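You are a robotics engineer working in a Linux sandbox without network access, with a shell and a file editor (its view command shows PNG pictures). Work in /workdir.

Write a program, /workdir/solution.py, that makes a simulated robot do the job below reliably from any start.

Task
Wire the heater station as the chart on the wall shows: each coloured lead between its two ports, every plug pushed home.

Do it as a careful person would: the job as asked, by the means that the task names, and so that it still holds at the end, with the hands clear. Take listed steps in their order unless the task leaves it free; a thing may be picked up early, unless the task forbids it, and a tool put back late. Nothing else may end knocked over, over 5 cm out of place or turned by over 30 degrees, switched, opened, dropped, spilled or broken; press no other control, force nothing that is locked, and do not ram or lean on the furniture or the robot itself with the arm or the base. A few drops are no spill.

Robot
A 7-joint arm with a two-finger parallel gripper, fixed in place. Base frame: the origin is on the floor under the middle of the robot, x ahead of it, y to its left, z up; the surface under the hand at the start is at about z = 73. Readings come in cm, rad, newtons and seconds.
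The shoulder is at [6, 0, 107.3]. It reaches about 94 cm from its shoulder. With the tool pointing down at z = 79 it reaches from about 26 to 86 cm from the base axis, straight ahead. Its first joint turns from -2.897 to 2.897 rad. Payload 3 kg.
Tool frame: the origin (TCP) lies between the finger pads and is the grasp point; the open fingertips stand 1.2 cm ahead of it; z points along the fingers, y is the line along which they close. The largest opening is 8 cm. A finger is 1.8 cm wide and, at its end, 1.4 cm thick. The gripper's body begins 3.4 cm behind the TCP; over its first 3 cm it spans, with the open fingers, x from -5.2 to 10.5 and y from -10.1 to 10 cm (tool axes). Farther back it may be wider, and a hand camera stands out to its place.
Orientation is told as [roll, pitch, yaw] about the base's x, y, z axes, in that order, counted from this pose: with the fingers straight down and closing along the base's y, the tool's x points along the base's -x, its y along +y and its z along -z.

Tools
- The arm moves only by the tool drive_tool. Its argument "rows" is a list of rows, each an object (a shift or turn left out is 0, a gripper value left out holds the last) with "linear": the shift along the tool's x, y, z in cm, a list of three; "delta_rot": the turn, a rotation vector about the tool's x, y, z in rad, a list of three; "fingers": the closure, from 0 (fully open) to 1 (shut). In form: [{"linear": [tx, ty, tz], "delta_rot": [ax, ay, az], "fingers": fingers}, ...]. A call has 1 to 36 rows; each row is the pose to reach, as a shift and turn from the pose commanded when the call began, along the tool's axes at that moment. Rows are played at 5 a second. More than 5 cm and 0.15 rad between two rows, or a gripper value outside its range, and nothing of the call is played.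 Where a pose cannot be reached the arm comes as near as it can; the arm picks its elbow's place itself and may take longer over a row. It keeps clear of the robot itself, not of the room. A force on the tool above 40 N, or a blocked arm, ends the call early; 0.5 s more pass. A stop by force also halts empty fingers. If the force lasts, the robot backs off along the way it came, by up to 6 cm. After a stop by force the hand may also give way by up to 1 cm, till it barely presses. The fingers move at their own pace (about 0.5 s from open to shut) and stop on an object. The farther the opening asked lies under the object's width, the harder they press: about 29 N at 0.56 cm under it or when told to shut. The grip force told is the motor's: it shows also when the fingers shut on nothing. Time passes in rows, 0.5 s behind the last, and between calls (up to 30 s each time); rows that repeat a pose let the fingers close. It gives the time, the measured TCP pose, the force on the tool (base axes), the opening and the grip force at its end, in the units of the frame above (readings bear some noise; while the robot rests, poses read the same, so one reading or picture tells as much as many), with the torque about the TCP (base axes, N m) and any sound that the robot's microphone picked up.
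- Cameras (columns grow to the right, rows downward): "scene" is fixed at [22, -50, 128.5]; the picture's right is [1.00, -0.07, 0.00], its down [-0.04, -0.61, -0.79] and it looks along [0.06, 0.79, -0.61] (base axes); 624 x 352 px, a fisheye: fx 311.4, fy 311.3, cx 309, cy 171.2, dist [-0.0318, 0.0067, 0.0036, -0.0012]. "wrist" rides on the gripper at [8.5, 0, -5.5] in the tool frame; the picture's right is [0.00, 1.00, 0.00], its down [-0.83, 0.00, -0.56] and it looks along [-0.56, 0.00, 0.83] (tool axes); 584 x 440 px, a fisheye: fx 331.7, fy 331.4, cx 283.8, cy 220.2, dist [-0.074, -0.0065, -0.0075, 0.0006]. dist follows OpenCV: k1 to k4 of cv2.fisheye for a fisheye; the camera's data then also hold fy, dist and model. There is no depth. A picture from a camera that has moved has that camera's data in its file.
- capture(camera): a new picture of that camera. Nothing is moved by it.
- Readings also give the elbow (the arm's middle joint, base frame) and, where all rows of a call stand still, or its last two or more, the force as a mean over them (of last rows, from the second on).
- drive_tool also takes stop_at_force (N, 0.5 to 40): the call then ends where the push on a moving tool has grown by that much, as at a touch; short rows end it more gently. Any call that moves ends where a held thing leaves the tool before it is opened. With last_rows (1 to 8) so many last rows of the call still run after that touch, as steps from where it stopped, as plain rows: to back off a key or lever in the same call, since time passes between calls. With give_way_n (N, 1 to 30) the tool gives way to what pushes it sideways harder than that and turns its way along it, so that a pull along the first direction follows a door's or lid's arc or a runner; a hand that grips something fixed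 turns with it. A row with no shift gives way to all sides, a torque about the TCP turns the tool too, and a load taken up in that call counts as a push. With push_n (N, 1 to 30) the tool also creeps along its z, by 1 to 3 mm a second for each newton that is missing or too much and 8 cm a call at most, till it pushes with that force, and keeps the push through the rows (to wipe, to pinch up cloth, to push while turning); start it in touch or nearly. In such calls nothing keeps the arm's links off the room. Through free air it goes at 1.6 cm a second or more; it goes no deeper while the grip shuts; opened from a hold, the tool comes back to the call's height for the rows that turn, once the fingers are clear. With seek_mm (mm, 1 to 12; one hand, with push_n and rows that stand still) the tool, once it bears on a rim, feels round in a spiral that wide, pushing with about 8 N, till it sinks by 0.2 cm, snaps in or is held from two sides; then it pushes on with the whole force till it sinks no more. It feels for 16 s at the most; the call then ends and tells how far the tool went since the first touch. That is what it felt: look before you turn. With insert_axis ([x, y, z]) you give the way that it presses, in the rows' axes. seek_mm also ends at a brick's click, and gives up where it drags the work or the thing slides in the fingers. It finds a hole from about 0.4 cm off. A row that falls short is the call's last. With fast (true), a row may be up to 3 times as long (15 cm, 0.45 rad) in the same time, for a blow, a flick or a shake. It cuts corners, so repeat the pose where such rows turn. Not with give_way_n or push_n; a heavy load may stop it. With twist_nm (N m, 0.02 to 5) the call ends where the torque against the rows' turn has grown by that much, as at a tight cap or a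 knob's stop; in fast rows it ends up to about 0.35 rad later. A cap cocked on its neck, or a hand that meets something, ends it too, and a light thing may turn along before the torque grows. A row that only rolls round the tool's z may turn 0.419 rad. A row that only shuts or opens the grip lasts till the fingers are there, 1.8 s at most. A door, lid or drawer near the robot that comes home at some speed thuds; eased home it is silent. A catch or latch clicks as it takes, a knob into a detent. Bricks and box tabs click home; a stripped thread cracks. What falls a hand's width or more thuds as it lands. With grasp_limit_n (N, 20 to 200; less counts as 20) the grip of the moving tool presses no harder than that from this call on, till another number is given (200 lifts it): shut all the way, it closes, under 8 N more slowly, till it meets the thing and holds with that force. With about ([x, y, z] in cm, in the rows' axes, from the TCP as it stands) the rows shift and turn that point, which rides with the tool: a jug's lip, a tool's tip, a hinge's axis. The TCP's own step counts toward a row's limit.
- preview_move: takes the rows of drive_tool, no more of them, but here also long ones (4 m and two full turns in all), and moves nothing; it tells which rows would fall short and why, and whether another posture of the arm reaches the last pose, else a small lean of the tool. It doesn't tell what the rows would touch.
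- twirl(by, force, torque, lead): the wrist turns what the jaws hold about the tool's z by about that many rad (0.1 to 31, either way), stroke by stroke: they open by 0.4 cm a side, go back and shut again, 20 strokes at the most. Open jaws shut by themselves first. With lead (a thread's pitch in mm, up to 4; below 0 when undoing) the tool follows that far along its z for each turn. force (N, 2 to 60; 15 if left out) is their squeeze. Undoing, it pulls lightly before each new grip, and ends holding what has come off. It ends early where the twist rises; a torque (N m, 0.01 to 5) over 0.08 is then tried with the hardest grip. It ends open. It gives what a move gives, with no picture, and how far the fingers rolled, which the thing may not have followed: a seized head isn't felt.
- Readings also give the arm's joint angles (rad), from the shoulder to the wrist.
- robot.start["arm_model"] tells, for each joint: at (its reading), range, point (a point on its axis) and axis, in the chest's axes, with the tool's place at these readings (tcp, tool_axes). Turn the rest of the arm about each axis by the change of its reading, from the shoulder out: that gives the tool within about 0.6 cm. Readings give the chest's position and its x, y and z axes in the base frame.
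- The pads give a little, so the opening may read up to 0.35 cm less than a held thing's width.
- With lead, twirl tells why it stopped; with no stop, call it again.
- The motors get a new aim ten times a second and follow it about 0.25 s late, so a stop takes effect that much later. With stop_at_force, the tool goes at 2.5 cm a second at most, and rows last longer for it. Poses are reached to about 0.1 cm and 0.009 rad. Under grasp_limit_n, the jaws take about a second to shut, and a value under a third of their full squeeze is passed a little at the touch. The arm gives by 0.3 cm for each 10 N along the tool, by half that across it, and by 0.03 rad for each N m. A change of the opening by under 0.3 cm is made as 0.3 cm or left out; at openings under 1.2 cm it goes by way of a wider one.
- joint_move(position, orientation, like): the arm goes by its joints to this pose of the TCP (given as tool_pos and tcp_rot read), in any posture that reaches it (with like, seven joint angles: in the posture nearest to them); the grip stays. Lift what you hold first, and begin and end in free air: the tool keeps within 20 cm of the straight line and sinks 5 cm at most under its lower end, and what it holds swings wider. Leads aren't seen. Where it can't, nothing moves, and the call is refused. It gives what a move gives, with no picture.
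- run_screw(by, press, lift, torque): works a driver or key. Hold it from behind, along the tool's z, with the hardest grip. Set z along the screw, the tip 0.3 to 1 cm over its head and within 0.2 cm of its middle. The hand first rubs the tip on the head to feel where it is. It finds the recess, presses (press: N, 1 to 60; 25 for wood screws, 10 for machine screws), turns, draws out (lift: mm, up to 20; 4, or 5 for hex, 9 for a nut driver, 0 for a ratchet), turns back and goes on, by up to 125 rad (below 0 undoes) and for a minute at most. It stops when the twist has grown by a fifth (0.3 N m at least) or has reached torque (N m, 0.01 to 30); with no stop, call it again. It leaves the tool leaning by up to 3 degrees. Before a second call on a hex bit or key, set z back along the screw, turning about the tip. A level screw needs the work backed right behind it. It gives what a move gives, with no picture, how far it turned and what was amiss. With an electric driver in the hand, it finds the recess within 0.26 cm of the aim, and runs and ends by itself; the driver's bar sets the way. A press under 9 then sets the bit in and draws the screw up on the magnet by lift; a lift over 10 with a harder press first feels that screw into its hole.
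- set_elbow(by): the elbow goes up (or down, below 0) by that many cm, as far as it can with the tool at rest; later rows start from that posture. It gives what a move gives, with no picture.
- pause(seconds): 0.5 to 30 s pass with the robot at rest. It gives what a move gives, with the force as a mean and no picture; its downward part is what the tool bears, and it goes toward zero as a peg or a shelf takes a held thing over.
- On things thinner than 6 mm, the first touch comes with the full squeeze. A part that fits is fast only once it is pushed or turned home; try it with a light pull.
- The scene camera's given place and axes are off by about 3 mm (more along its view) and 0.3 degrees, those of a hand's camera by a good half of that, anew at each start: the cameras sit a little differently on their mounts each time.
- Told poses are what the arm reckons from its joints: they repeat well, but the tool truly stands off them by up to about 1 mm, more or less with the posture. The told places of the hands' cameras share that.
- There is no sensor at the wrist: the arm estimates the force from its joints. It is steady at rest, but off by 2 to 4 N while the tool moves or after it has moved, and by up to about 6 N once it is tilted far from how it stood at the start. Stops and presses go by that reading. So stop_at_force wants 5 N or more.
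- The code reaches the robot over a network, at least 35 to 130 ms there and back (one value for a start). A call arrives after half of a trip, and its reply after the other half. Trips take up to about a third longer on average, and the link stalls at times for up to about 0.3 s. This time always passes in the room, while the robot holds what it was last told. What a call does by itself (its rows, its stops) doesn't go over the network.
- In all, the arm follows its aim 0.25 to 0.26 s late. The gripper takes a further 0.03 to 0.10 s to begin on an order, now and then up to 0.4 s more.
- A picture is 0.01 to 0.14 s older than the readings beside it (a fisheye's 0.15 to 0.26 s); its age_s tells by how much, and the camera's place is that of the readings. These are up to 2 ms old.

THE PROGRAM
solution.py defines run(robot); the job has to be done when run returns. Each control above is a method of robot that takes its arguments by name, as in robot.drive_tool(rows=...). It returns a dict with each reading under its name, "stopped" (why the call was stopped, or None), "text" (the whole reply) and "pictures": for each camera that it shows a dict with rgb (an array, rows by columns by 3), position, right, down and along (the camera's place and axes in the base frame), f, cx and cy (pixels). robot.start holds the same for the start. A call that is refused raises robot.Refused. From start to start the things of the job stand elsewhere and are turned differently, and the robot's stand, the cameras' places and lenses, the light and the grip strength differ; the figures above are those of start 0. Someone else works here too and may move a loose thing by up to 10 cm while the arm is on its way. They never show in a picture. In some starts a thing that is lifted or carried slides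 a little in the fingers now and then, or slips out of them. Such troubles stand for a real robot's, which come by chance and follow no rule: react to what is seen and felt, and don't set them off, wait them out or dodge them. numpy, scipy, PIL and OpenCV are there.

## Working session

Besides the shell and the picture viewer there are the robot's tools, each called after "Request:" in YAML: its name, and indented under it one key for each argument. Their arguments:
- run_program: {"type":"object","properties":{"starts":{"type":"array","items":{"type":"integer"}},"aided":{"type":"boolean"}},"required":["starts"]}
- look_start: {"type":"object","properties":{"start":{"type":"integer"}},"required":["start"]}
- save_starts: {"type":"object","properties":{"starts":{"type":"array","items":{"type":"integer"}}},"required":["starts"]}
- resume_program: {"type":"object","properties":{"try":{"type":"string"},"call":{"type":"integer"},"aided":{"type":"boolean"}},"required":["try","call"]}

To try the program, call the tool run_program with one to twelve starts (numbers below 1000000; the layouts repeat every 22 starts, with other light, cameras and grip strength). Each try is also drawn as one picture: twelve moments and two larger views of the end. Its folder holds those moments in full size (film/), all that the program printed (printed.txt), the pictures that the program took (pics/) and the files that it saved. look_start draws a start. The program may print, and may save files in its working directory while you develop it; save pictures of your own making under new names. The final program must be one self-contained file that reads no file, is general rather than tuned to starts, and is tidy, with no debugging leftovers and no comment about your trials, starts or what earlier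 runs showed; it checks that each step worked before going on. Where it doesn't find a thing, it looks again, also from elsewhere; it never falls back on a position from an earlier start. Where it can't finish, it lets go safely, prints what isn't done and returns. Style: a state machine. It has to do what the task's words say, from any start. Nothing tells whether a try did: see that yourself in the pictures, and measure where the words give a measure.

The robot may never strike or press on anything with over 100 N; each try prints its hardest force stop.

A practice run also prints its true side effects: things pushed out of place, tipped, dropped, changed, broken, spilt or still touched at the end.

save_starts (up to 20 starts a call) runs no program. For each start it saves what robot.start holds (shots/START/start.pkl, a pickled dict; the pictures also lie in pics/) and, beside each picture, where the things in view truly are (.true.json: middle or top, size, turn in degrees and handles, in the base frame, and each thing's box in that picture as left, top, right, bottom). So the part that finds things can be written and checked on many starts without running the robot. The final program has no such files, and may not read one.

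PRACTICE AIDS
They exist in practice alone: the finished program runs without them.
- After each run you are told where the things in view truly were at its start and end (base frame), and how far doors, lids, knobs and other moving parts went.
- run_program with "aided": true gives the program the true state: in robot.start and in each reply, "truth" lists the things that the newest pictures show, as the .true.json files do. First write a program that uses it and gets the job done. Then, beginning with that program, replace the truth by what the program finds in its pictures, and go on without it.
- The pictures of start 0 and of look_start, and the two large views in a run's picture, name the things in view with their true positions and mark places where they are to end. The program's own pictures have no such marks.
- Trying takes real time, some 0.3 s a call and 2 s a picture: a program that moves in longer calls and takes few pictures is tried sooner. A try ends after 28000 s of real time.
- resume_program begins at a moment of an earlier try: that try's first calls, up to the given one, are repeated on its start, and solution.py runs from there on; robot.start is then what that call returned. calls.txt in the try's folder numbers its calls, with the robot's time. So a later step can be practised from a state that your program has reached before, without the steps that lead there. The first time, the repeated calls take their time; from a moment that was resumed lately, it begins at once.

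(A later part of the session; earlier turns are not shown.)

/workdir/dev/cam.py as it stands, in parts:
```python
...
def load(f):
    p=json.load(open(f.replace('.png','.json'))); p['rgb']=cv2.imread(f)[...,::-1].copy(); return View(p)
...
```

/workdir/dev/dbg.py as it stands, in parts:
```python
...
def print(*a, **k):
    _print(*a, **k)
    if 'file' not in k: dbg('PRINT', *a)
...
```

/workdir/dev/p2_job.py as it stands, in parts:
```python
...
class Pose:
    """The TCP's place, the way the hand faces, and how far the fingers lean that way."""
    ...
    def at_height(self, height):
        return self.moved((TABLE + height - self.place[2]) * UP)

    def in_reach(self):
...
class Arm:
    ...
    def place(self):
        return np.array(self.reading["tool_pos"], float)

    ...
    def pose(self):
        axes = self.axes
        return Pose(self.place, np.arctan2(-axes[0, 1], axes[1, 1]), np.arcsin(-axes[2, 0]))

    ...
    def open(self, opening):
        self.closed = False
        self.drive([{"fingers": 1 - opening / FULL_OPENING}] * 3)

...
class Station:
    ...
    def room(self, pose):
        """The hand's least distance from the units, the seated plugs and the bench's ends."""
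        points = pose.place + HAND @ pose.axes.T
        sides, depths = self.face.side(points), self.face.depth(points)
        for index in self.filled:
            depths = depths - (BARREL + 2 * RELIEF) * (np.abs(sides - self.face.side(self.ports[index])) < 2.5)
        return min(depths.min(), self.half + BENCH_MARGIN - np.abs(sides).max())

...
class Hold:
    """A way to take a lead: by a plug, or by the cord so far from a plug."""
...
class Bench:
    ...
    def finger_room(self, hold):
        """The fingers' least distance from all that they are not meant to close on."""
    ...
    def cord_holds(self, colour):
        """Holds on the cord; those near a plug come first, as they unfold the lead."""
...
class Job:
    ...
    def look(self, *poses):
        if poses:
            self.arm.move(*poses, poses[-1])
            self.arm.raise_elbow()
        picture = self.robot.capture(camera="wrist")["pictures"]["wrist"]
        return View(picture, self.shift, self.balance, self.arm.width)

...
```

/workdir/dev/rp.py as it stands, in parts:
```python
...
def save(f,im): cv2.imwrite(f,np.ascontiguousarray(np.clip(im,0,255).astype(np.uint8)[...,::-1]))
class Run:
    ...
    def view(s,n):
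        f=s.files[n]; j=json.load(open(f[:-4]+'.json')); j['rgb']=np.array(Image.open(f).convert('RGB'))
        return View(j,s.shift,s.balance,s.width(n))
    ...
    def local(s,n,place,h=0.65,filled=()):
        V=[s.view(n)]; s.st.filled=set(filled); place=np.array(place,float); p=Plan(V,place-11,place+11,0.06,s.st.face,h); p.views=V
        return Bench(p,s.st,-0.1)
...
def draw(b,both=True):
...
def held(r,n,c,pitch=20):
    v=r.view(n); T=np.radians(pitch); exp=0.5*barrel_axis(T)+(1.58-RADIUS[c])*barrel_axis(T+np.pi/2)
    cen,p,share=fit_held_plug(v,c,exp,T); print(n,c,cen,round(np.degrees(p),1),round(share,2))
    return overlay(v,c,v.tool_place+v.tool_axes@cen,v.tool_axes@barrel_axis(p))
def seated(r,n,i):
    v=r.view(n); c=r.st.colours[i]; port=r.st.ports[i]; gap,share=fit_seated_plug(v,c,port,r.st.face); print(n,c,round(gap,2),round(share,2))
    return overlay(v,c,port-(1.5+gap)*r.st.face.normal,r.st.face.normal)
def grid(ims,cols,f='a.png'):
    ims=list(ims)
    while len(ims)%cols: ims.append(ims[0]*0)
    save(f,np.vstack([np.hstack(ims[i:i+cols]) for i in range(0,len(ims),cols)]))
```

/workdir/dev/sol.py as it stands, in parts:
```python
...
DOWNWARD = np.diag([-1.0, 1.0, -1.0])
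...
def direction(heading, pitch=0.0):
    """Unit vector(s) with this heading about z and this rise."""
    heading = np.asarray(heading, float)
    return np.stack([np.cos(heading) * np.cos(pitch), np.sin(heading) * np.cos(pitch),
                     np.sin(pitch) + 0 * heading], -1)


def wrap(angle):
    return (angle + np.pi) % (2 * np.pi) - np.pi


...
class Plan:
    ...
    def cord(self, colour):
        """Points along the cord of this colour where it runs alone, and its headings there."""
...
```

```bash
cd /workdir/dev; python summ.py 012
```

```text
== 012_start1
65 blue plug 65,-5 h-78 c0.4 >aside cov:wg
102 red cord 68,-21 h49 c10.2 >aside cov:wg
135 white cord-back 47,-0 h66 c11.5 n >aside cov:wg
170 white plug 57,25 h83 c4.0 >aside
204 yellow cord 49,-32 h43 c10.0 >aside
235 yellow plug 56,-12 h103 c0.0 >2 p20/20 F18*
290 yellow plug 69,34 h62 c0.9 >1 p20/20 F18*
344 red plug 33,42 h170 c0.4 >3 p14/18 s0.53 !371 The red plug sits badly in the fingers.
392 red plug 37,39 h42 c0.0 >3 p20/20 F15*
454 red plug 46,14 h147 c0.4 >0 p22/23 F20*
510 green cord 55,6 h90 c10.4 >aside
539 green plug 38,-34 h-145 c2.3 >7 p19/21 F14* gap@575 0.08/0.08 gap@577 0.38/0.78 gap@579 0.23/0.83
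591 green plug-back 56,-6 h22 c7.0 >aside
627 green plug 58,-2 h168 c0.4 >6 p20/20 F18*
677 blue plug 41,8 h92 c0.0 >8 p22/22 F15*
733 blue plug 47,-13 h118 c0.0 >5 p20/20 F25*
794 white plug 55,42 h97 c0.0 >9 p19/20 F15*
848 white plug 44,-4 h-172 c2.3 >4 p18/20 F20* !907 All leads are wired as the chart shows. END 1644s
== 012_start4
 cov:gb
58 green plug-back 52,14 h53 c3.0 >aside
93 blue plug 65,3 h-72 c1.6 >aside
128 yellow plug 57,-34 h120 c0.1 >2 p20/20 F21*
182 yellow plug 62,23 h85 c0.0 >1 p18/20 s0.52 F20*
238 red cord 70,-24 h61 c14.3 >aside pv pv
269 red plug 53,-48 h-67 c0.0 >3 p19/20 F21* gap@318 0.26/0.66
332 red cord 49,13 h70 c16.2 n >aside
360 red plug 56,26 h128 c0.0 >0 p19/20 F15*
419 green plug 42,-41 h-72 c0.0 >7 p22/21 F20*
472 green plug 61,-9 h90 c0.0 >6 p21/19 F19*
520 blue plug 46,34 h83 c0.0 >8 pv p21/21 F19*
578 blue plug-back 44,-51 h12 c7.0 >aside
610 blue plug 44,-19 h147 c0.4 >5 p19/20 F22*
668 white plug 50,-15 h-85 c0.0 >9 p28/22 s0.58 !690 The white plug sits badly in the fingers. pv pv pv !695 LAY_ASIDE was cut short: the arm fell short of its aim
714 white cord 54,-48 h93 c15.9 n >aside pv pv pv !733 LAY_ASIDE was cut short: the arm fell short of its aim
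751 white plug 50,-42 h62 c0.0 >9 p20/21 STOP@826 F27 NOSNAP gap@833 -0.10/0.31 gap@837 0.00/0.27 gap@841 0.31/0.30 !841 No white plug is in port 10.
854 white plug 37,-11 h148 c0.0 >9 p20/20 !898 The white plug did not enter its port. F9 NOSNAP p20/20 !928 The white plug did not enter its port. F11 NOSNAP p24/20 STOP@937 F15*
973 white plug 46,-7 h168 c0.9 >4 p20/20 F20* !1038 All leads are wired as the chart shows. END 1922s
== 012_start5
 cov:wb
63 red plug 68,-18 h77 c1.7 >aside cov:wb
98 white plug 54,-12 h-125 c3.1 >aside pv pv
141 blue plug 68,-6 h35 c1.6 >aside
174 white plug 52,7 h93 c4.2 >aside pv pv
210 yellow cord-back 67,-26 h-23 c10.6 >aside
241 green plug 59,15 h-60 c0.0 >7 p20/20 F15*
293 green plug 52,-6 h150 c0.0 >6 p20/20 F17*
347 blue plug 38,-4 h83 c0.0 >8 p21/23 F14*
405 blue plug 51,-8 h148 c0.0 >5 p19/20 F17*
465 yellow plug 58,-61 h-85 c0.0 >2 p17/22 F20*
524 yellow plug 59,24 h95 c0.0 >1 p20/20 F16*
577 red plug 39,37 h82 c0.0 >3 p21/23 F17*
641 red plug 51,13 h132 c0.0 >0 p20/20 F20*
696 white plug 51,8 h85 c0.0 >9 p25/26 s0.56 F24*
746 white plug 38,-5 h133 c0.0 >4 p19/20 F18* !801 All leads are wired as the chart shows. END 1422s
== 012_start7
 cov:wb
53 green plug-back 64,26 h63 c3.0 >aside cov:wb
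89 white plug-back 54,-6 h55 c3.0 >aside
125 blue plug 67,-6 h-82 c1.6 >aside
162 yellow plug 55,-25 h68 c0.1 >2 p17/21 F15*
216 yellow plug 62,31 h83 c0.0 >1 p19/20 F26*
272 red cord-back 75,-43 h-3 c17.9 >aside !274 The red lead is not as it was seen from above.
285 red cord-back 75,-43 h-2 c17.9 >aside !289 The red lead is not as it was seen from above.
302 green plug 38,-31 h-110 c0.0 >7 p22/23 F19*
353 green cord 59,-7 h157 c14.1 >aside
386 green plug 60,-2 h133 c0.0 >6 p19/20 F19*
441 blue plug 50,33 h100 c0.0 >8 p20/21 F17*
504 blue plug 54,-3 h95 c0.0 >5 p21/20 F17* IDLE@566 IDLE@578 IDLE@590 IDLE@603
619 red cord-back 76,-43 h-2 c16.7 >aside
649 red plug 55,10 h105 c0.0 >3 p19/20 F15*
711 red plug 56,29 h120 c0.0 >0 p16/20 F16*
770 white plug 37,35 h90 c0.0 >9 p17/20 F17*
824 white plug 41,-0 h115 c0.0 >4 p22/20 F17* !886 All leads are wired as the chart shows. END 1476s
```

View /workdir/runs/012_start4/film.png

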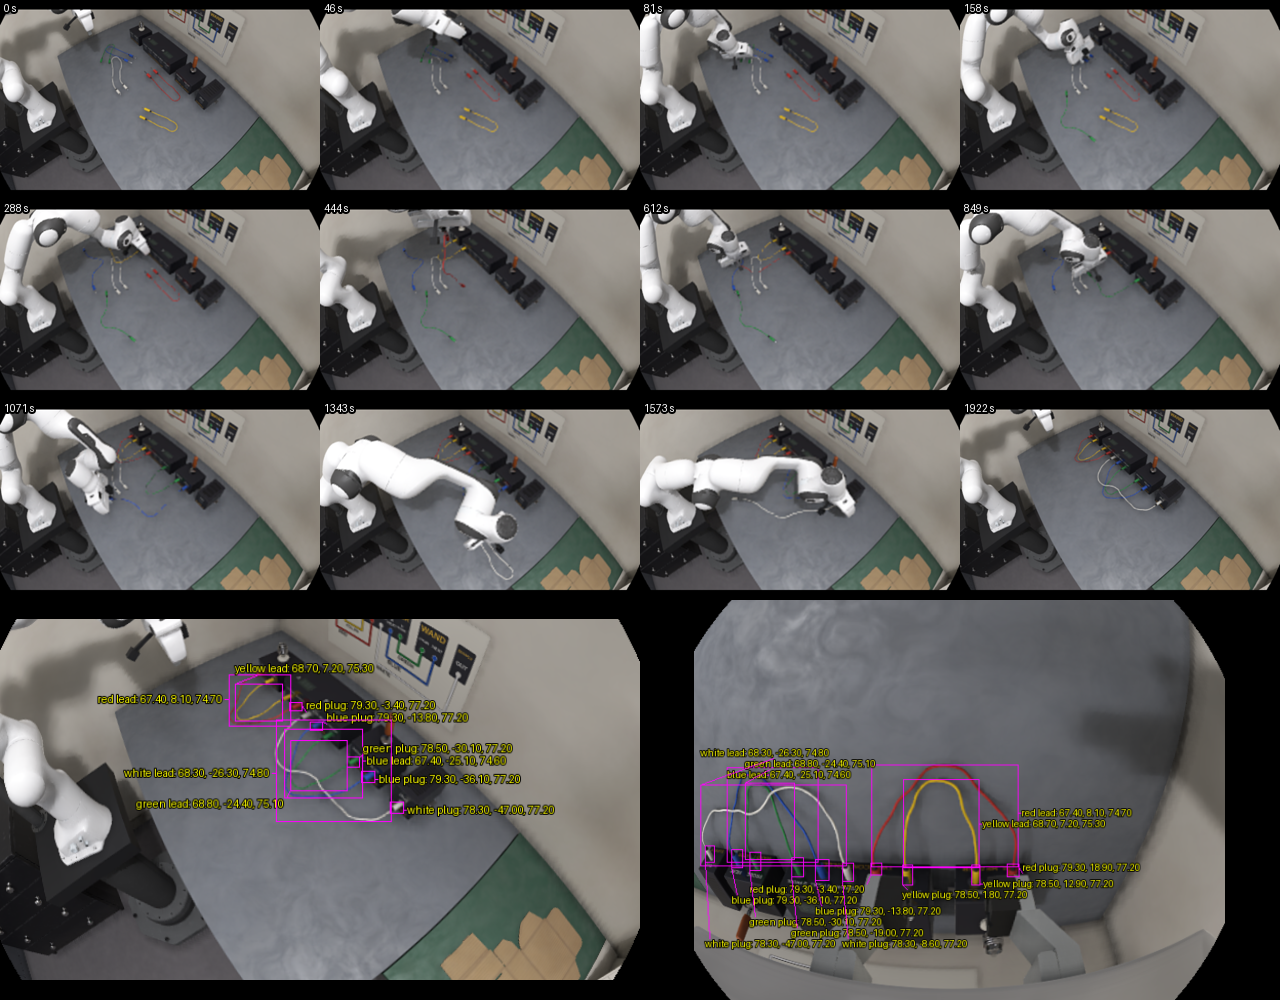

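```bash
cd /workdir/dev; python - <<'E'
from rp import *
r=Run('012_start4')
def mv(ns):
    for n in ns:
        q=r.log[n-1]
        if 'tool_pos' in q: print(n,q['call'][0][:5],len(q['call'][1].get('rows',[])),q['tool_pos'],np.round(q['tcp_rot'],2),'F',q['force'],np.round(q['joint angles'],2),(q['stopped'] or '')[:60])
print(r.st.ports[9])
mv([770,771,772,773,774,775,776,777,778,779,780,784,790,800,810,820,824,825,826,827,828,829,830,831,832])
print(r.log[799]['text'][:700])
mv([876,877,878,880,882,884,890,896,897,898,930,931,932,933,934,935,936,937,938,939,940])
E
```

```text
[ 79.91 -47.06  77.1 ]
770 drive 15 [46.02, -41.83, 131.98] [ 0.   -0.35  0.75] F [-0.8, -1.6, -0.6] [-0.74  0.16 -0.23  1.25  0.39  1.78 -1.65] 
771 drive 21 [47.2, -9.87, 132.05] [ 0.   -0.35 -0.85] F [0.1, -0.8, 1.3] [-0.79 -0.64  0.44  2.07  0.11  1.34  0.44] 
772 drive 36 [64.65, -42.64, 89.66] [ 0.   -0.35 -0.86] F [0.0, 0.4, 0.9] [-0.91  0.64  0.3   1.74 -0.52  0.48  0.59] 
773 drive 16 [70.92, -47.15, 83.01] [-0.   -0.34  0.  ] F [-0.3, -0.1, 0.1] [-1.09  1.12  0.65  1.23 -0.51  0.69 -0.48] 
774 set_e 0 [70.9, -47.14, 83.04] [-0.   -0.34  0.01] F [0.8, -0.8, 0.5] [-0.84  1.01  0.26  1.25  0.    0.64 -0.74] 
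775 pause 0 [70.9, -47.13, 83.01] [-0.   -0.34  0.01] F [0.7, -0.5, 0.2] [-0.84  1.01  0.27  1.25  0.    0.64 -0.74] 
776 drive 2 [74.75, -47.12, 77.85] [ 0.   -0.37  0.01] F [0.5, -1.5, 1.9] [-0.77  1.25  0.26  0.93  0.    0.68 -0.73] 
778 drive 2 [75.57, -46.97, 77.93] [-0.   -0.36  0.01] F [-0.7, -1.3, 1.5] [-0.74  1.3   0.25  0.84 -0.01  0.73 -0.71] 
779 drive 1 [76.19, -47.15, 77.82] [ 0.01 -0.35  0.  ] F [-0.1, -1.2, 1.6] [-0.72  1.37  0.24  0.71 -0.01  0.8  -0.71] 
780 drive 4 [76.2, -47.16, 77.86] [ 0.   -0.35  0.  ] F [0.0, -1.2, 2.0] [-0.72  1.37  0.24  0.71 -0.01  0.8  -0.71] 
784 drive 4 [76.9, -47.14, 77.97] [ 0.   -0.35  0.  ] F [-5.3, -1.5, 2.9] [-0.69  1.49  0.23  0.47 -0.    0.91 -0.7 ] 
790 drive 3 [77.02, -47.13, 77.98] [-0.   -0.35 -0.  ] F [-2.8, -7.2, -0.4] [-0.68  1.5   0.22  0.46 -0.    0.91 -0.69] 
800 drive 4 [77.1, -47.06, 78.07] [-0.01 -0.34 -0.01] F [-10.7, -15.8, -1.7] [-0.67  1.51  0.2   0.44  0.    0.92 -0.67] 
810 drive 4 [77.24, -46.98, 78.17] [-0.02 -0.34 -0.02] F [-22.7, -20.2, -3.0] [-0.66  1.48  0.18  0.48  0.    0.9  -0.65] 
820 drive 4 [77.45, -46.97, 78.29] [-0.03 -0.34 -0.02] F [-22.6, -27.3, -3.2] [-0.66  1.49  0.19  0.47 -0.01  0.89 -0.64] 
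824 drive 4 [77.48, -46.95, 78.32] [-0.03 -0.34 -0.02] F [-24.9, -29.4, -3.8] [-0.66  1.47  0.18  0.5  -0.    0.88 -0.64] 
825 drive 4 [77.49, -46.95, 78.3] [-0.03 -0.34 -0.02] F [-24.6, -29.7, -3.5] [-0.66  1.47  0.18  0.5  -0.    0.88 -0.64] 
826 drive 4 [77.49, -47.01, 78.32] [-0.04 -0.34 -0.02] F [0.0, -4.0, 0.1] [-0.66  1.49  0.18  0.47 -0.    0.89 -0.64] stopped in row 4: the force on the tool passed its limit at 
827 drive 4 [77.11, -46.96, 78.35] [-0.04 -0.34 -0.02] F [0.5, -3.8, 0.9] [-0.68  1.39  0.19  0.65 -0.01  0.81 -0.64] 
828 drive 3 [77.21, -46.89, 78.34] [-0.04 -0.34 -0.02] F [0.6, -1.4, 1.1] [-0.68  1.39  0.19  0.65 -0.01  0.81 -0.64] 
829 drive 6 [76.53, -46.88, 83.31] [-0.   -0.34 -0.03] F [1.3, -1.3, -1.2] [-0.72  1.22  0.21  0.85  0.01  0.8  -0.64] 
830 drive 2 [76.37, -47.13, 86.04] [ 0.   -0.35  0.  ] F [0.4, -1.7, 0.4] [-0.73  1.18  0.22  0.85  0.02  0.85 -0.69] 
831 set_e 0 [76.37, -47.13, 86.02] [ 0.   -0.35  0.  ] F [0.4, -1.7, 0.5] [-0.73  1.18  0.22  0.85  0.02  0.86 -0.69] 
832 pause 0 [76.37, -47.13, 86.03] [ 0.   -0.35  0.  ] F [0.4, -1.7, 0.4] [-0.73  1.18  0.22  0.85  0.02  0.86 -0.69] 
time: 1542.9
tool_pos: [77.1, -47.06, 78.07]
tcp_rot: [-0.012, -0.345, -0.012]
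force: [-10.7, -15.8, -1.7]
mean force: [-10.59, -15.76, -1.67]
ft_torque: [0.12, 0.47, -0.29]
grip_width: 1.27
grasp_force: 37.0
joint angles: [-0.667, 1.508, 0.201, 0.435, 0.002, 0.92, -0.67]
elbow: [32.19, -18.5, 101.19]
joints allow a turn about the tool's z of: [0.0, 0.0]
chest position: [-0.03, -0.04, 107.3]
chest axes: [[1.0, 0.0, 0.0002], [0.0, 1.0, 0.0004], [-0.0002, -0.0004, 1.0]]
876 pause 0 [70.86, -47.07, 82.97] [ 0.   -0.35  0.  ] F [-0.7, -1.0, -0.3] [-0.71  0.99  0.09  1.25  0.23  0.65 -0.85] 
877 drive 2 [74.74, -47.07, 77.95] [-0.   -0.35  0.01] F [-0.8, -0.5, 0.1] [-0.67  1.25  0.08  0.91  0.21  0.72 -0.8 ] 
880 drive 1 [76.46, -47.11, 78.05] [-0.   -0.35  0.  ] F [-0.1, -1.0, 0.2] [-0.65  1.37  0.07  0.67  0.19  0.83 -0.75] 
882 drive 4 [76.77, -47.04, 78.02] [ 0.   -0.34  0.01] F [0.4, -1.2, 0.9] [-0.64  1.44  0.07  0.54  0.18  0.89 -0.74] 
884 drive 4 [76.9, -46.97, 78.09] [ 0.   -0.34  0.01] F [-0.1, -1.5, 0.9] [-0.64  1.51  0.07  0.42  0.17  0.95 -0.73] 
890 drive 3 [76.92, -46.97, 78.17] [ 0.   -0.34  0.  ] F [-3.1, -3.1, -0.4] [-0.64  1.48  0.09  0.47  0.14  0.92 -0.72] 
896 drive 4 [76.94, -47.05, 78.12] [-0.01 -0.34 -0.01] F [-6.5, -11.8, -3.7] [-0.65  1.54  0.13  0.36  0.09  0.96 -0.69] 
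897 drive 4 [76.94, -47.04, 78.12] [-0.01 -0.34 -0.01] F [-6.6, -11.7, -3.6] [-0.65  1.54  0.13  0.36  0.09  0.96 -0.69] 
898 drive 4 [77.05, -47.03, 78.14] [-0.01 -0.34 -0.01] F [-7.9, -12.5, -3.4] [-0.65  1.5   0.13  0.43  0.08  0.93 -0.69] 
930 drive 1 [73.27, -47.08, 78.04] [ 0.   -0.35  0.  ] F [1.2, -1.2, -0.3] [-0.78  1.19  0.23  1.04  0.02  0.65 -0.74] 
932 drive 6 [76.0, -47.17, 77.86] [-0.   -0.41  0.01] F [-0.3, -0.7, 0.3] [-0.75  1.3   0.26  0.86  0.03  0.67 -0.76] 
933 drive 1 [76.45, -47.06, 77.91] [-0.   -0.41  0.  ] F [-0.2, -0.2, 0.2] [-0.74  1.32  0.26  0.82  0.03  0.69 -0.74] 
934 drive 4 [76.46, -47.02, 77.84] [-0.   -0.41  0.  ] F [0.2, -0.3, 0.2] [-0.74  1.32  0.25  0.82  0.03  0.69 -0.74] 
935 drive 4 [76.66, -46.99, 77.88] [-0.   -0.41  0.  ] F [-0.2, -0.2, -0.1] [-0.74  1.34  0.25  0.79  0.03  0.7  -0.74] 
936 drive 4 [76.81, -47.09, 77.88] [ 0.   -0.41  0.  ] F [-7.7, 0.8, 1.5] [-0.73  1.36  0.25  0.75  0.03  0.72 -0.74] 
937 drive 3 [77.3, -47.14, 78.1] [ 0.   -0.41 -0.  ] F [-2.3, 0.3, 0.3] [-0.71  1.4   0.25  0.65  0.03  0.78 -0.72] stopped in row 3: it sank and bears again, or is held from t
938 drive 4 [77.32, -47.18, 78.11] [ 0.  -0.4  0. ] F [-15.3, 6.5, 3.1] [-0.7   1.44  0.25  0.59  0.02  0.81 -0.73] 
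939 drive 4 [77.62, -47.17, 78.09] [ 0.  -0.4  0. ] F [-9.1, 2.5, 1.1] [-0.69  1.48  0.24  0.5   0.02  0.85 -0.72] 
940 drive 4 [77.64, -47.17, 78.09] [ 0.  -0.4 -0. ] F [-9.4, 1.3, 0.8] [-0.69  1.49  0.24  0.49  0.02  0.85 -0.72] 
```

```bash
cd /workdir/dev; python - <<'E'
import json,pickle
names=set()
for i in range(22):
    seen={}
    for cam in ('scene','wrist'):
        d=json.load(open(f'../shots/{i}/pics/000_{cam}.true.json'))
        for t in (d if isinstance(d,list) else d.get('things',d)): seen[t['name']]=t
    names|=set(seen)
    st=pickle.load(open(f'../shots/{i}/start.pkl','rb'))
    print(i,{k[:14]:v.get('centre',v.get('top'))[:2] for k,v in seen.items() if any(w in k for w in ('supply','controller')) and len(k)<18},st['chest position'])
print([n for n in names if 'lead' not in n and 'plug' not in n][:30])
E
```

```text
0 {} [-0.0, 0.01, 107.29]
1 {} [-0.01, -0.01, 107.31]
2 {} [0.01, -0.01, 107.28]
3 {} [-0.01, -0.0, 107.31]
4 {} [0.01, 0.01, 107.3]
5 {} [0.01, 0.01, 107.31]
6 {} [0.01, -0.01, 107.32]
7 {} [-0.01, -0.01, 107.28]
8 {} [-0.0, -0.01, 107.29]
9 {} [0.01, 0.0, 107.29]
10 {} [-0.0, -0.01, 107.3]
11 {} [0.01, -0.01, 107.29]
12 {} [-0.0, 0.01, 107.29]
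13 {} [0.0, 0.0, 107.31]
14 {} [0.02, 0.03, 107.29]
15 {} [0.0, -0.02, 107.28]
16 {} [-0.01, -0.01, 107.3]
17 {} [0.0, -0.0, 107.3]
18 {} [-0.0, -0.0, 107.29]
19 {} [-0.0, 0.01, 107.29]
20 {} [-0.01, -0.0, 107.31]
21 {} [-0.0, -0.02, 107.3]
[]
```

```bash
cd /workdir/dev; python - <<'E'
from rp import *
ims=[]
z,y=np.meshgrid(np.arange(83,72,-0.2),np.arange(50,-65,-0.15),indexing='ij')
P=np.stack([np.full_like(y,79.8),y,z],-1)
for i in range(22):
    st=pickle.load(open(f'../shots/{i}/start.pkl','rb')); out=np.zeros(P.shape,np.float32)
    for cam in ('wrist','scene'):
        p=st['pictures'][cam]; A=np.array([p['right'],p['down'],p['along']]); q=(P-p['position'])@A.T
        r=np.hypot(q[...,0],q[...,1]); a=np.arctan2(r,q[...,2]); s=a*np.polyval(np.r_[np.array(p['dist'])[::-1],1],a*a)/r
        uv=(q[...,:2]*s[...,None]*[p['f'],p['fy']]+[p['cx'],p['cy']]).astype(np.float32)
        im=cv2.remap(np.float32(p['rgb']),uv[...,0],uv[...,1],cv2.INTER_LINEAR)
        ok=(im.sum(-1)>0)&(a<1.1); out[ok]=im[ok]
    out=np.ascontiguousarray(np.clip(255*(out/255)**.6,0,255).astype(np.uint8))
    for yy in (-47,-37,23.9,33.9): out[:8,int((50-yy)/.15)]=(255,0,0)
    cv2.putText(out,str(i),(3,20),0,.6,(255,255,0),1); ims.append(out)
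grid(ims,2)
E
```

```text
(no output)
```

View /workdir/dev/a.png

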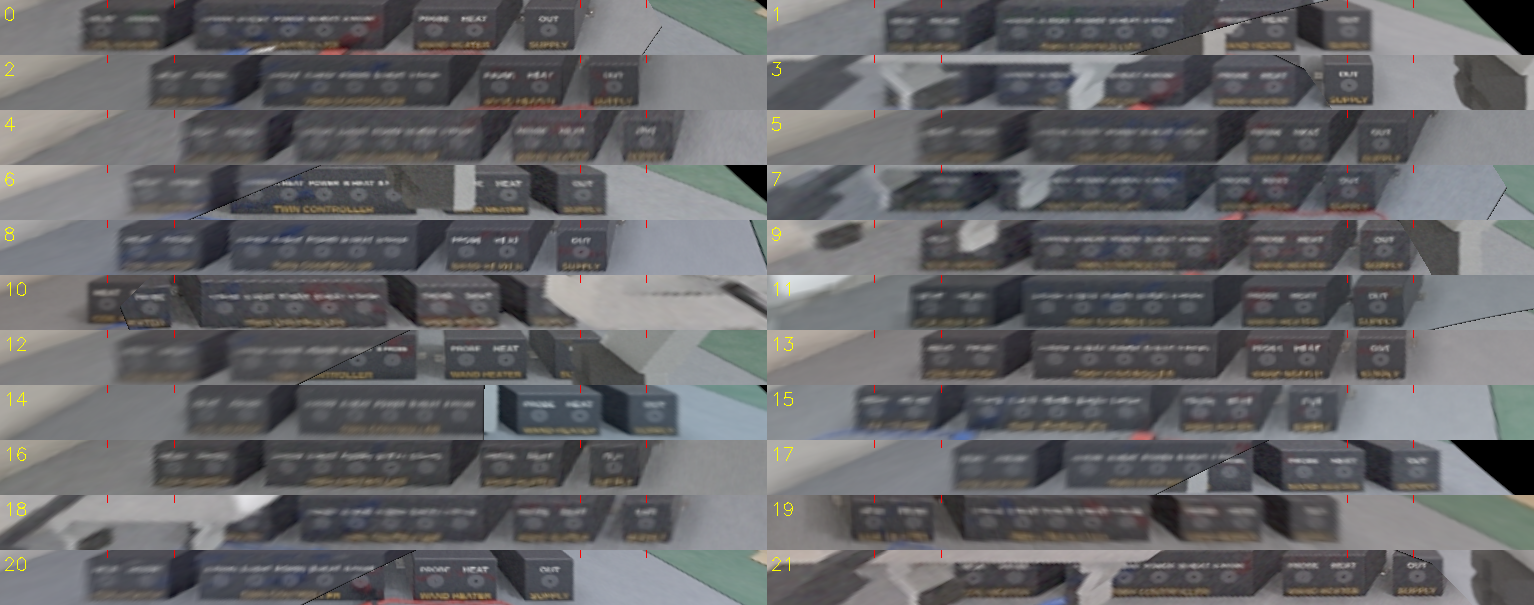

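```bash
cd /workdir/dev; python - <<'E'
from rp import *
r=Run('012_start7'); print([n for n in r.files if 270<n<292], r.st.face.point)
ims=[]
for n in (274,):
    b=r.local(n,[75,-43,74.5],0.2,(1,2)); P,H=b.plan.cord('red')
    im=draw(b); print(len(P),[(h.pose.place[:2].round(1),round(np.degrees(h.pose.heading))) for h in b.cord_holds('red')][:5])
    for p,h in zip(P,H):
        if p[1]<-41: 
            hs=[Hold('red',Pose(p+0.2*direction(a),a).at_height(1.51)) for a in [wrap(2*h)/2+s for s in (0,-.25,.25,-.5,.5)]]
            print(p[:2],round(np.degrees(wrap(2*h)/2)),[(round(r.st.room(q.pose),1),round(b.finger_room(q),1),round(b.finger_room(replace(q,opening=1.4)),1),int(q.pose.in_reach())) for q in hs].__repr__().replace('np.float64',''))
    ims.append(im)
save('a.png',np.hstack([ims[0][:367],ims[0][367:734]]))
E
```

```text
[271, 274, 278, 280, 282, 284, 289] [79.67 -4.12 73.  ]
82 []
[ 74.59 -41.45] -74 [((-5.1), (0.4), (0.1), 1), ((-5.1), (0.1), (-0.2), 1), ((-4.4), (0.7), (0.7), 1), ((-5.6), (-0.4), (-0.5), 0), ((-3.1), (1.1), (0.0), 1)]
[ 75.08 -42.49] -53 [((-4.3), (0.2), (-0.0), 1), ((-5.3), (-0.3), (-0.3), 1), ((-2.7), (0.7), (0.2), 1), ((-5.7), (-0.6), (-0.6), 1), ((-0.8), (0.9), (0.3), 1)]
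[ 74.82 -42.06] -64 [((-4.9), (0.2), (-0.0), 1), ((-5.4), (-0.2), (-0.3), 1), ((-3.8), (0.7), (0.3), 1), ((-5.5), (-0.6), (-0.6), 0), ((-2.2), (1.0), (0.5), 1)]
[ 74.7  -41.79] -69 [((-5.0), (0.3), (0.1), 1), ((-5.3), (-0.1), (-0.2), 1), ((-4.1), (0.7), (0.5), 1), ((-5.6), (-0.6), (-0.5), 0), ((-2.7), (1.1), (0.1), 1)]
[ 74.57 -41.37] -75 [((-5.1), (0.5), (0.2), 1), ((-5.1), (0.1), (-0.2), 1), ((-4.4), (0.8), (0.7), 1), ((-5.6), (-0.3), (-0.5), 0), ((-3.1), (1.1), (-0.0), 1)]
[ 75.64 -42.98] -29 [((-2.0), (0.3), (-0.0), 1), ((-3.9), (-0.1), (-0.3), 1), ((-0.4), (0.8), (0.3), 1), ((-5.3), (-0.6), (-0.6), 1), ((0.5), (0.5), (0.2), 1)]
[ 75.25 -42.68] -45 [((-3.7), (0.2), (-0.1), 1), ((-5.0), (-0.2), (-0.4), 1), ((-1.9), (0.7), (0.3), 1), ((-5.7), (-0.7), (-0.7), 1), ((-0.1), (0.8), (0.2), 1)]
[ 75.13 -42.52] -51 [((-4.2), (0.2), (-0.1), 1), ((-5.3), (-0.2), (-0.4), 1), ((-2.6), (0.7), (0.3), 1), ((-5.7), (-0.6), (-0.6), 1), ((-0.6), (0.8), (0.4), 1)]
[ 74.86 -42.09] -63 [((-4.9), (0.2), (-0.0), 1), ((-5.4), (-0.2), (-0.3), 1), ((-3.7), (0.7), (0.5), 1), ((-5.5), (-0.6), (-0.6), 0), ((-2.1), (0.9), (0.5), 1)]
[ 75.73 -43.02] -26 [((-1.7), (0.3), (-0.0), 1), ((-3.7), (-0.1), (-0.3), 1), ((-0.4), (0.9), (0.5), 1), ((-5.1), (-0.6), (-0.6), 1), ((0.2), (0.6), (0.2), 1)]
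[ 75.71 -43.01] -27 [((-1.8), (0.3), (-0.0), 1), ((-3.7), (-0.1), (-0.3), 1), ((-0.4), (0.9), (0.5), 1), ((-5.2), (-0.6), (-0.6), 1), ((0.3), (0.6), (0.2), 1)]
[ 76.26 -43.2 ] -9 [((-0.7), (0.4), (-0.0), 1), ((-1.9), (-0.1), (-0.3), 1), ((-0.5), (0.9), (0.5), 0), ((-3.9), (-0.5), (-0.6), 1), ((-1.3), (0.4), (0.2), 0)]
[ 76.23 -43.17] -11 [((-0.8), (0.4), (0.0), 1), ((-2.1), (-0.1), (-0.2), 1), ((-0.4), (0.9), (0.5), 0), ((-4.0), (-0.5), (-0.6), 1), ((-1.2), (0.4), (0.2), 0)]
[ 76.82 -43.21] 7 [((-1.2), (0.6), (-0.0), 0), ((-1.2), (0.1), (-0.2), 0), ((-2.1), (0.7), (0.6), 0), ((-2.2), (-0.3), (-0.5), 1), ((-4.1), (0.2), (0.4), 0)]
[ 76.84 -43.19] 8 [((-1.2), (0.6), (-0.0), 0), ((-1.2), (0.1), (-0.2), 0), ((-2.2), (0.7), (0.6), 0), ((-2.1), (-0.3), (-0.5), 1), ((-4.3), (0.2), (0.4), 0)]
[ 77.37 -43.08] 20 [((-2.4), (0.7), (0.0), 0), ((-1.6), (0.0), (-0.2), 0), ((-4.5), (0.7), (0.6), 0), ((-1.8), (-0.3), (-0.5), 0), ((-6.2), (0.2), (0.1), 0)]
[ 77.4  -43.07] 21 [((-2.7), (0.7), (0.1), 0), ((-1.7), (0.1), (-0.2), 0), ((-4.7), (0.7), (0.5), 0), ((-1.8), (-0.3), (-0.5), 0), ((-6.4), (0.2), (0.0), 0)]
[ 77.97 -42.75] 34 [((-5.1), (0.7), (0.2), 0), ((-3.0), (0.1), (-0.1), 0), ((-6.8), (0.8), (0.7), 0), ((-2.2), (-0.4), (-0.4), 0), ((-8.0), (0.4), (0.1), 0)]
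[ 77.92 -42.81] 33 [((-4.9), (0.7), (0.1), 0), ((-2.9), (0.0), (-0.2), 0), ((-6.6), (0.8), (0.6), 0), ((-2.1), (-0.3), (-0.5), 0), ((-7.8), (0.3), (0.1), 0)]
[ 78.11 -42.66] 37 [((-5.6), (0.6), (0.0), 0), ((-3.6), (0.0), (-0.2), 0), ((-7.2), (0.8), (0.7), 0), ((-2.5), (-0.3), (-0.5), 0), ((-8.2), (0.4), (0.1), 0)]
[ 78.68 -42.09] 52 [((-7.9), (0.6), (0.1), 0), ((-6.4), (0.0), (-0.2), 0), ((-8.9), (0.9), (0.6), 0), ((-4.4), (-0.4), (-0.5), 0), ((-9.3), (0.6), (0.4), 0)]
[ 78.49 -42.35] 45 [((-7.0), (0.5), (-0.0), 0), ((-5.2), (-0.1), (-0.4), 0), ((-8.2), (0.9), (0.5), 0), ((-3.4), (-0.4), (-0.6), 0), ((-9.0), (0.6), (0.4), 0)]
[ 78.73 -42.03] 54 [((-8.1), (0.7), (0.0), 0), ((-6.6), (-0.0), (-0.2), 0), ((-9.0), (1.0), (0.7), 0), ((-4.7), (-0.4), (-0.6), 0), ((-9.3), (0.6), (0.2), 0)]
[ 79.  -41.5] 71 [((-9.4), (1.1), (0.1), 0), ((-8.6), (0.5), (-0.2), 0), ((-9.6), (1.0), (0.6), 0), ((-7.2), (-0.1), (-0.5), 0), ((-9.9), (0.7), (0.2), 0)]
[ 78.93 -41.75] 64 [((-9.0), (1.2), (0.0), 0), ((-7.9), (0.2), (-0.3), 0), ((-9.5), (1.0), (0.6), 0), ((-6.3), (-0.2), (-0.6), 0), ((-9.6), (0.6), (0.2), 0)]
[ 79.05 -41.41] 75 [((-9.6), (1.2), (0.4), 0), ((-8.9), (0.7), (-0.1), 0), ((-9.6), (0.9), (0.4), 0), ((-7.7), (-0.0), (-0.4), 0), ((-10.0), (0.5), (0.1), 0)]
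```

View /workdir/dev/a.png

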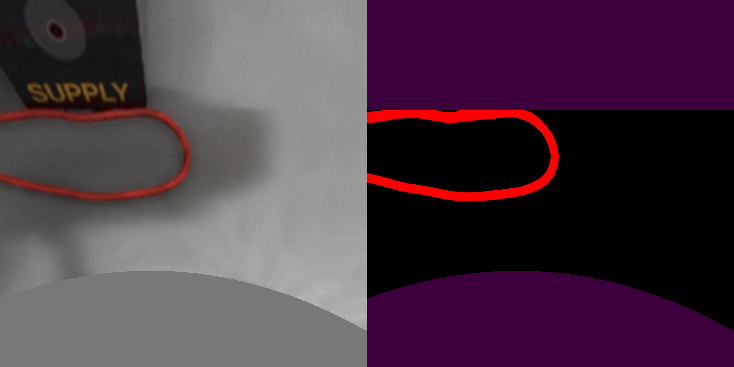

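```bash
cd /workdir/dev; grep -hE "^\[(371|35[0-9]) " ../runs/012_start1/dbg.txt | grep fit_ | cut -c1-150; grep -hE "^\[(690|67[0-9]) " ../runs/012_start4/dbg.txt | grep fit_| cut -c1-150; python - <<'E'
from rp import *
a=Run('012_start1'); b=Run('012_start4'); c=Run('011_start0')
grid([held(a,371,'red',18),held(b,690,'white',22),seated(a,575,7),seated(a,577,7),seated(c,949,6),seated(b,318,3)],6)
E
```

```text
[354 649s]    fit_lying_plug red [31.8  41.86 73.75] h -183 p 3.4 share 0.55 from [31.86 41.82 73.8 ] -180
[371 702s]    fit_held_plug red centre [ 0.3  -0.01  0.63] exp [-0.15 -0.    1.02] pitch 14.3 exp 18.3 share 0.53
[675 1199s]    fit_lying_plug white [ 50.21 -15.88  73.27] h -87 p -3.0 share 0.53 from [ 50.17 -15.41  73.7 ] -88
[690 1251s]    fit_held_plug white centre [0.73 0.02 1.07] exp [-0.02  0.    1.36] pitch 28.4 exp 21.5 share 0.58
371 red [ 0.28 -0.01  0.66] 14.6 0.55
690 white [0.75 0.02 1.12] 30.6 0.56
575 green 0.08 0.08
577 green 0.38 0.78
949 green -0.1 0.11
318 red 0.26 0.66
```

View /workdir/dev/a.png

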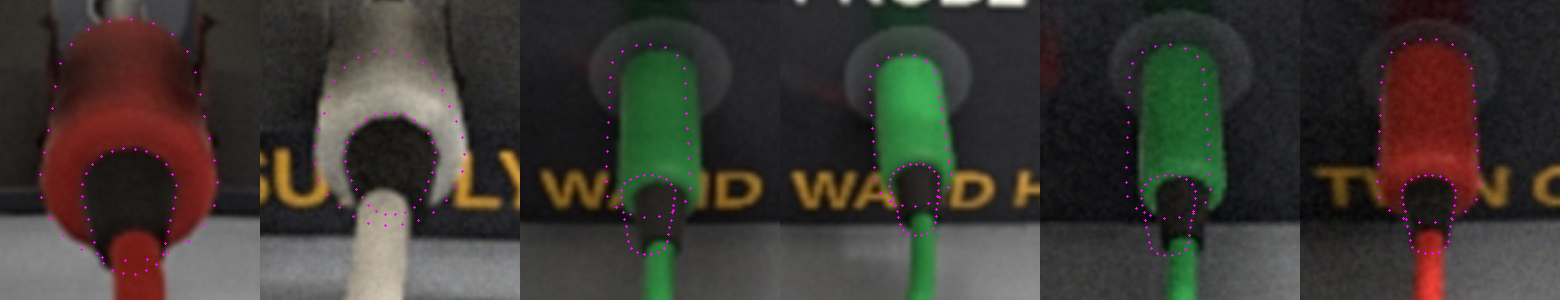

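```bash
cd /workdir/dev; python - <<'E'
from rp import *
a=Run('012_start1'); c=Run('011_start0')
for r,lo,hi in ((a,568,579),(c,947,951)):
    for q in r.log[lo-1:hi]:
        if q['call'][0]=='capture':
            j=json.load(open(r.files[q['n']][:-4]+'.json')); v=r.view(q['n']); print(q['n'],'cap',q.get('time'),j.get('age_s'),v.tool_place,Rotation.from_matrix(v.tool_axes@DOWNWARD).as_euler('xyz')*1000//1)
        else: print(q['n'],q['call'][0][:5],len(q['call'][1].get('rows',[])),q['time'],q['tool_pos'],q['tcp_rot'],np.round(q['joint angles'],2))
print(np.array(a.st.ports).T, a.shift)
E
```

```text
568 drive 4 1089.3 [77.0, -20.18, 78.05] [0.004, -0.335, 0.003] [-2.7  -1.22  2.21  1.52  1.45  0.8  -1.04]
569 drive 4 1090.7 [77.28, -20.19, 78.04] [0.004, -0.335, 0.003] [-2.7  -1.22  2.21  1.5   1.45  0.81 -1.03]
570 drive 4 1092.0 [77.43, -20.19, 78.05] [0.005, -0.333, 0.003] [-2.71 -1.23  2.2   1.5   1.45  0.81 -1.03]
571 drive 4 1093.4 [77.43, -20.19, 78.04] [0.004, -0.335, 0.002] [-2.7  -1.23  2.2   1.5   1.45  0.81 -1.03]
572 drive 3 1095.2 [77.42, -20.19, 78.05] [0.004, -0.335, 0.002] [-2.7  -1.23  2.2   1.5   1.45  0.81 -1.03]
573 drive 6 1096.9 [77.09, -20.03, 83.25] [-0.002, -0.342, 0.004] [-2.65 -1.14  2.14  1.57  1.4   0.85 -1.02]
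574 drive 2 1097.9 [76.12, -20.08, 86.02] [0.002, -0.354, 0.002] [-2.61 -1.08  2.1   1.64  1.39  0.86 -1.03]
575 cap None 0.235 [ 76.05 -20.14  86.02] [   1. -356.    0.]
576 drive 2 1099.0 [73.7, -18.61, 86.0] [-0.003, -0.347, 0.002] [-2.53 -1.03  2.09  1.75  1.4   0.83 -1.06]
577 cap None 0.213 [ 73.63 -18.64  85.98] [  -3. -348.   -1.]
578 drive 2 1100.1 [74.74, -21.55, 85.98] [-0.002, -0.346, 0.002] [-2.61 -1.07  2.09  1.67  1.4   0.87 -1.07]
579 cap None 0.225 [ 74.7  -21.57  85.98] [  -3. -347.    0.]
947 cap None 0.176 [76.14  1.34 85.99] [  -2. -348.    3.]
948 drive 2 1785.4 [76.1, -3.91, 85.96] [-0.002, -0.354, 0.003] [-0.    0.62 -0.05  1.87  0.14  0.29 -0.16]
949 cap None 0.193 [76.06 -3.83 86.  ] [  -3. -357.    4.]
950 drive 1 1786.3 [73.76, -2.38, 85.97] [-0.002, -0.347, 0.002] [ 0.03  0.57 -0.06  1.97  0.13  0.26 -0.14]
951 cap None 0.192 [73.73 -2.32 85.97] [  -3. -349.    4.]
[[ 79.66  79.67  79.68  79.68  79.69  79.7   79.7   79.72  79.72  79.74]
 [ 28.99  22.98  11.83   6.59   1.43  -3.75  -8.97 -20.08 -26.09 -37.1 ]
 [ 77.11  77.11  77.14  77.14  77.16  77.17  77.15  77.13  77.14  77.16]] [-0.03  0.08 -0.11]
```

```bash
cd /workdir/dev; cat > t10.py <<'E'
from rp import *
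import sys
for d in sorted(glob.glob('/workdir/runs/%s*'%sys.argv[1])):
    r=Run(d.split('/')[-1]); L=[q for q in r.log if 'joint angles' in q]
    for p,q in zip(L,L[1:]):
        if abs(q['joint angles'][2])>1.5>=abs(p['joint angles'][2]) or abs(q['joint angles'][4])>1.7>=abs(p['joint angles'][4]):
            f=lambda q:'%s h%.0f j%s'%(np.round(q['tool_pos']).astype(int),np.degrees(q['tcp_rot'][2]),np.round(q['joint angles'],1)[[0,1,2,4,5]])
            print(d[-2:],q['n'],'w%.1f'%q['grip_width'],f(p),'->',f(q))
    print(d[-2:],'joint_moves',sum(q['call'][0]=='joint_move' for q in L),'max|j3|',max(abs(q['joint angles'][2]) for q in L),'min j2',min(q['joint angles'][1] for q in L))
E
python t10.py 012
```

```text
t1 86 w1.5 [ 38 -28 122] h84 j[ 0.6 -0.8 -1.  -0.3  1.7] -> [41  9 79] h84 j[ 2.2 -0.4 -2.2 -0.2  0. ]
t1 396 w2.8 [37 39 87] h42 j[ 0.6  0.2  0.2 -0.9  0.1] -> [37 38 78] h42 j[ 0.9  0.5 -0.2 -1.8 -0.1]
t1 540 w8.0 [ 52  32 105] h0 j[0.4 0.1 0.2 0.1 1.2] -> [ 38 -34  87] h-145 j[-2.7 -0.4  2.   0.1  0.6]
t1 556 w1.2 [ 63  -5 111] h-43 j[-1.6 -0.6  1.4  0.5  0.9] -> [ 71 -20  83] h-0 j[-2.6 -0.9  2.2  1.4  0.7]
t1 608 w1.2 [56 -6 75] h21 j[ 0.3  0.6 -0.3  1.7  0.3] -> [56 -6 75] h21 j[ 0.3  0.6 -0.3  1.7  0.3]
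t1 joint_moves 6 max|j3| 2.464 min j2 -1.227
t4 291 w1.4 [ 56  20 122] h-45 j[-0.8 -0.4  1.1  0.1  1.3] -> [69 -3 83] h-21 j[-2.6 -0.6  2.6  0.7  0.2]
t4 596 w1.5 [ 44 -51  75] h12 j[-0.8  0.8 -0.2  1.   0.6] -> [ 44 -20  79] h-25 j[-0.   0.4 -0.2  2.2  0. ]
t4 687 w1.3 [ 47 -10 132] h-49 j[ 0.6 -0.7 -0.5 -0.6  1.5] -> [ 65 -42  90] h-49 j[ 1.9 -0.8 -2.4 -1.   0.7]
t4 695 w1.3 [ 54 -29 127] h8 j[ 1.  -0.7 -1.2 -0.5  1.3] -> [ 53 -44 127] h71 j[ 1.9 -0.9 -1.7 -0.8  2.2]
t4 joint_moves 8 max|j3| 2.58 min j2 -1.468
t5 119 w1.2 [ 54 -12  75] h-126 j[ 0.6  0.7 -0.7  0.4  0.5] -> [ 56  -6 122] h-73 j[ 2.   0.5 -2.2  0.1  1.2]
t5 351 w2.8 [38 -4 87] h83 j[ 0.8 -0.4 -1.2  0.   0.4] -> [39 -3 78] h87 j[ 1.9 -0.4 -2.2  0.2  0.2]
t5 747 w8.0 [ 52  27 105] h0 j[ 0.8  0.  -0.3  0.1  1.2] -> [38 -5 87] h134 j[ 1.1 -0.7 -1.5 -0.6  0.9]
t5 joint_moves 12 max|j3| 2.77 min j2 -1.33
t7 joint_moves 9 max|j3| 1.185 min j2 -0.719
```

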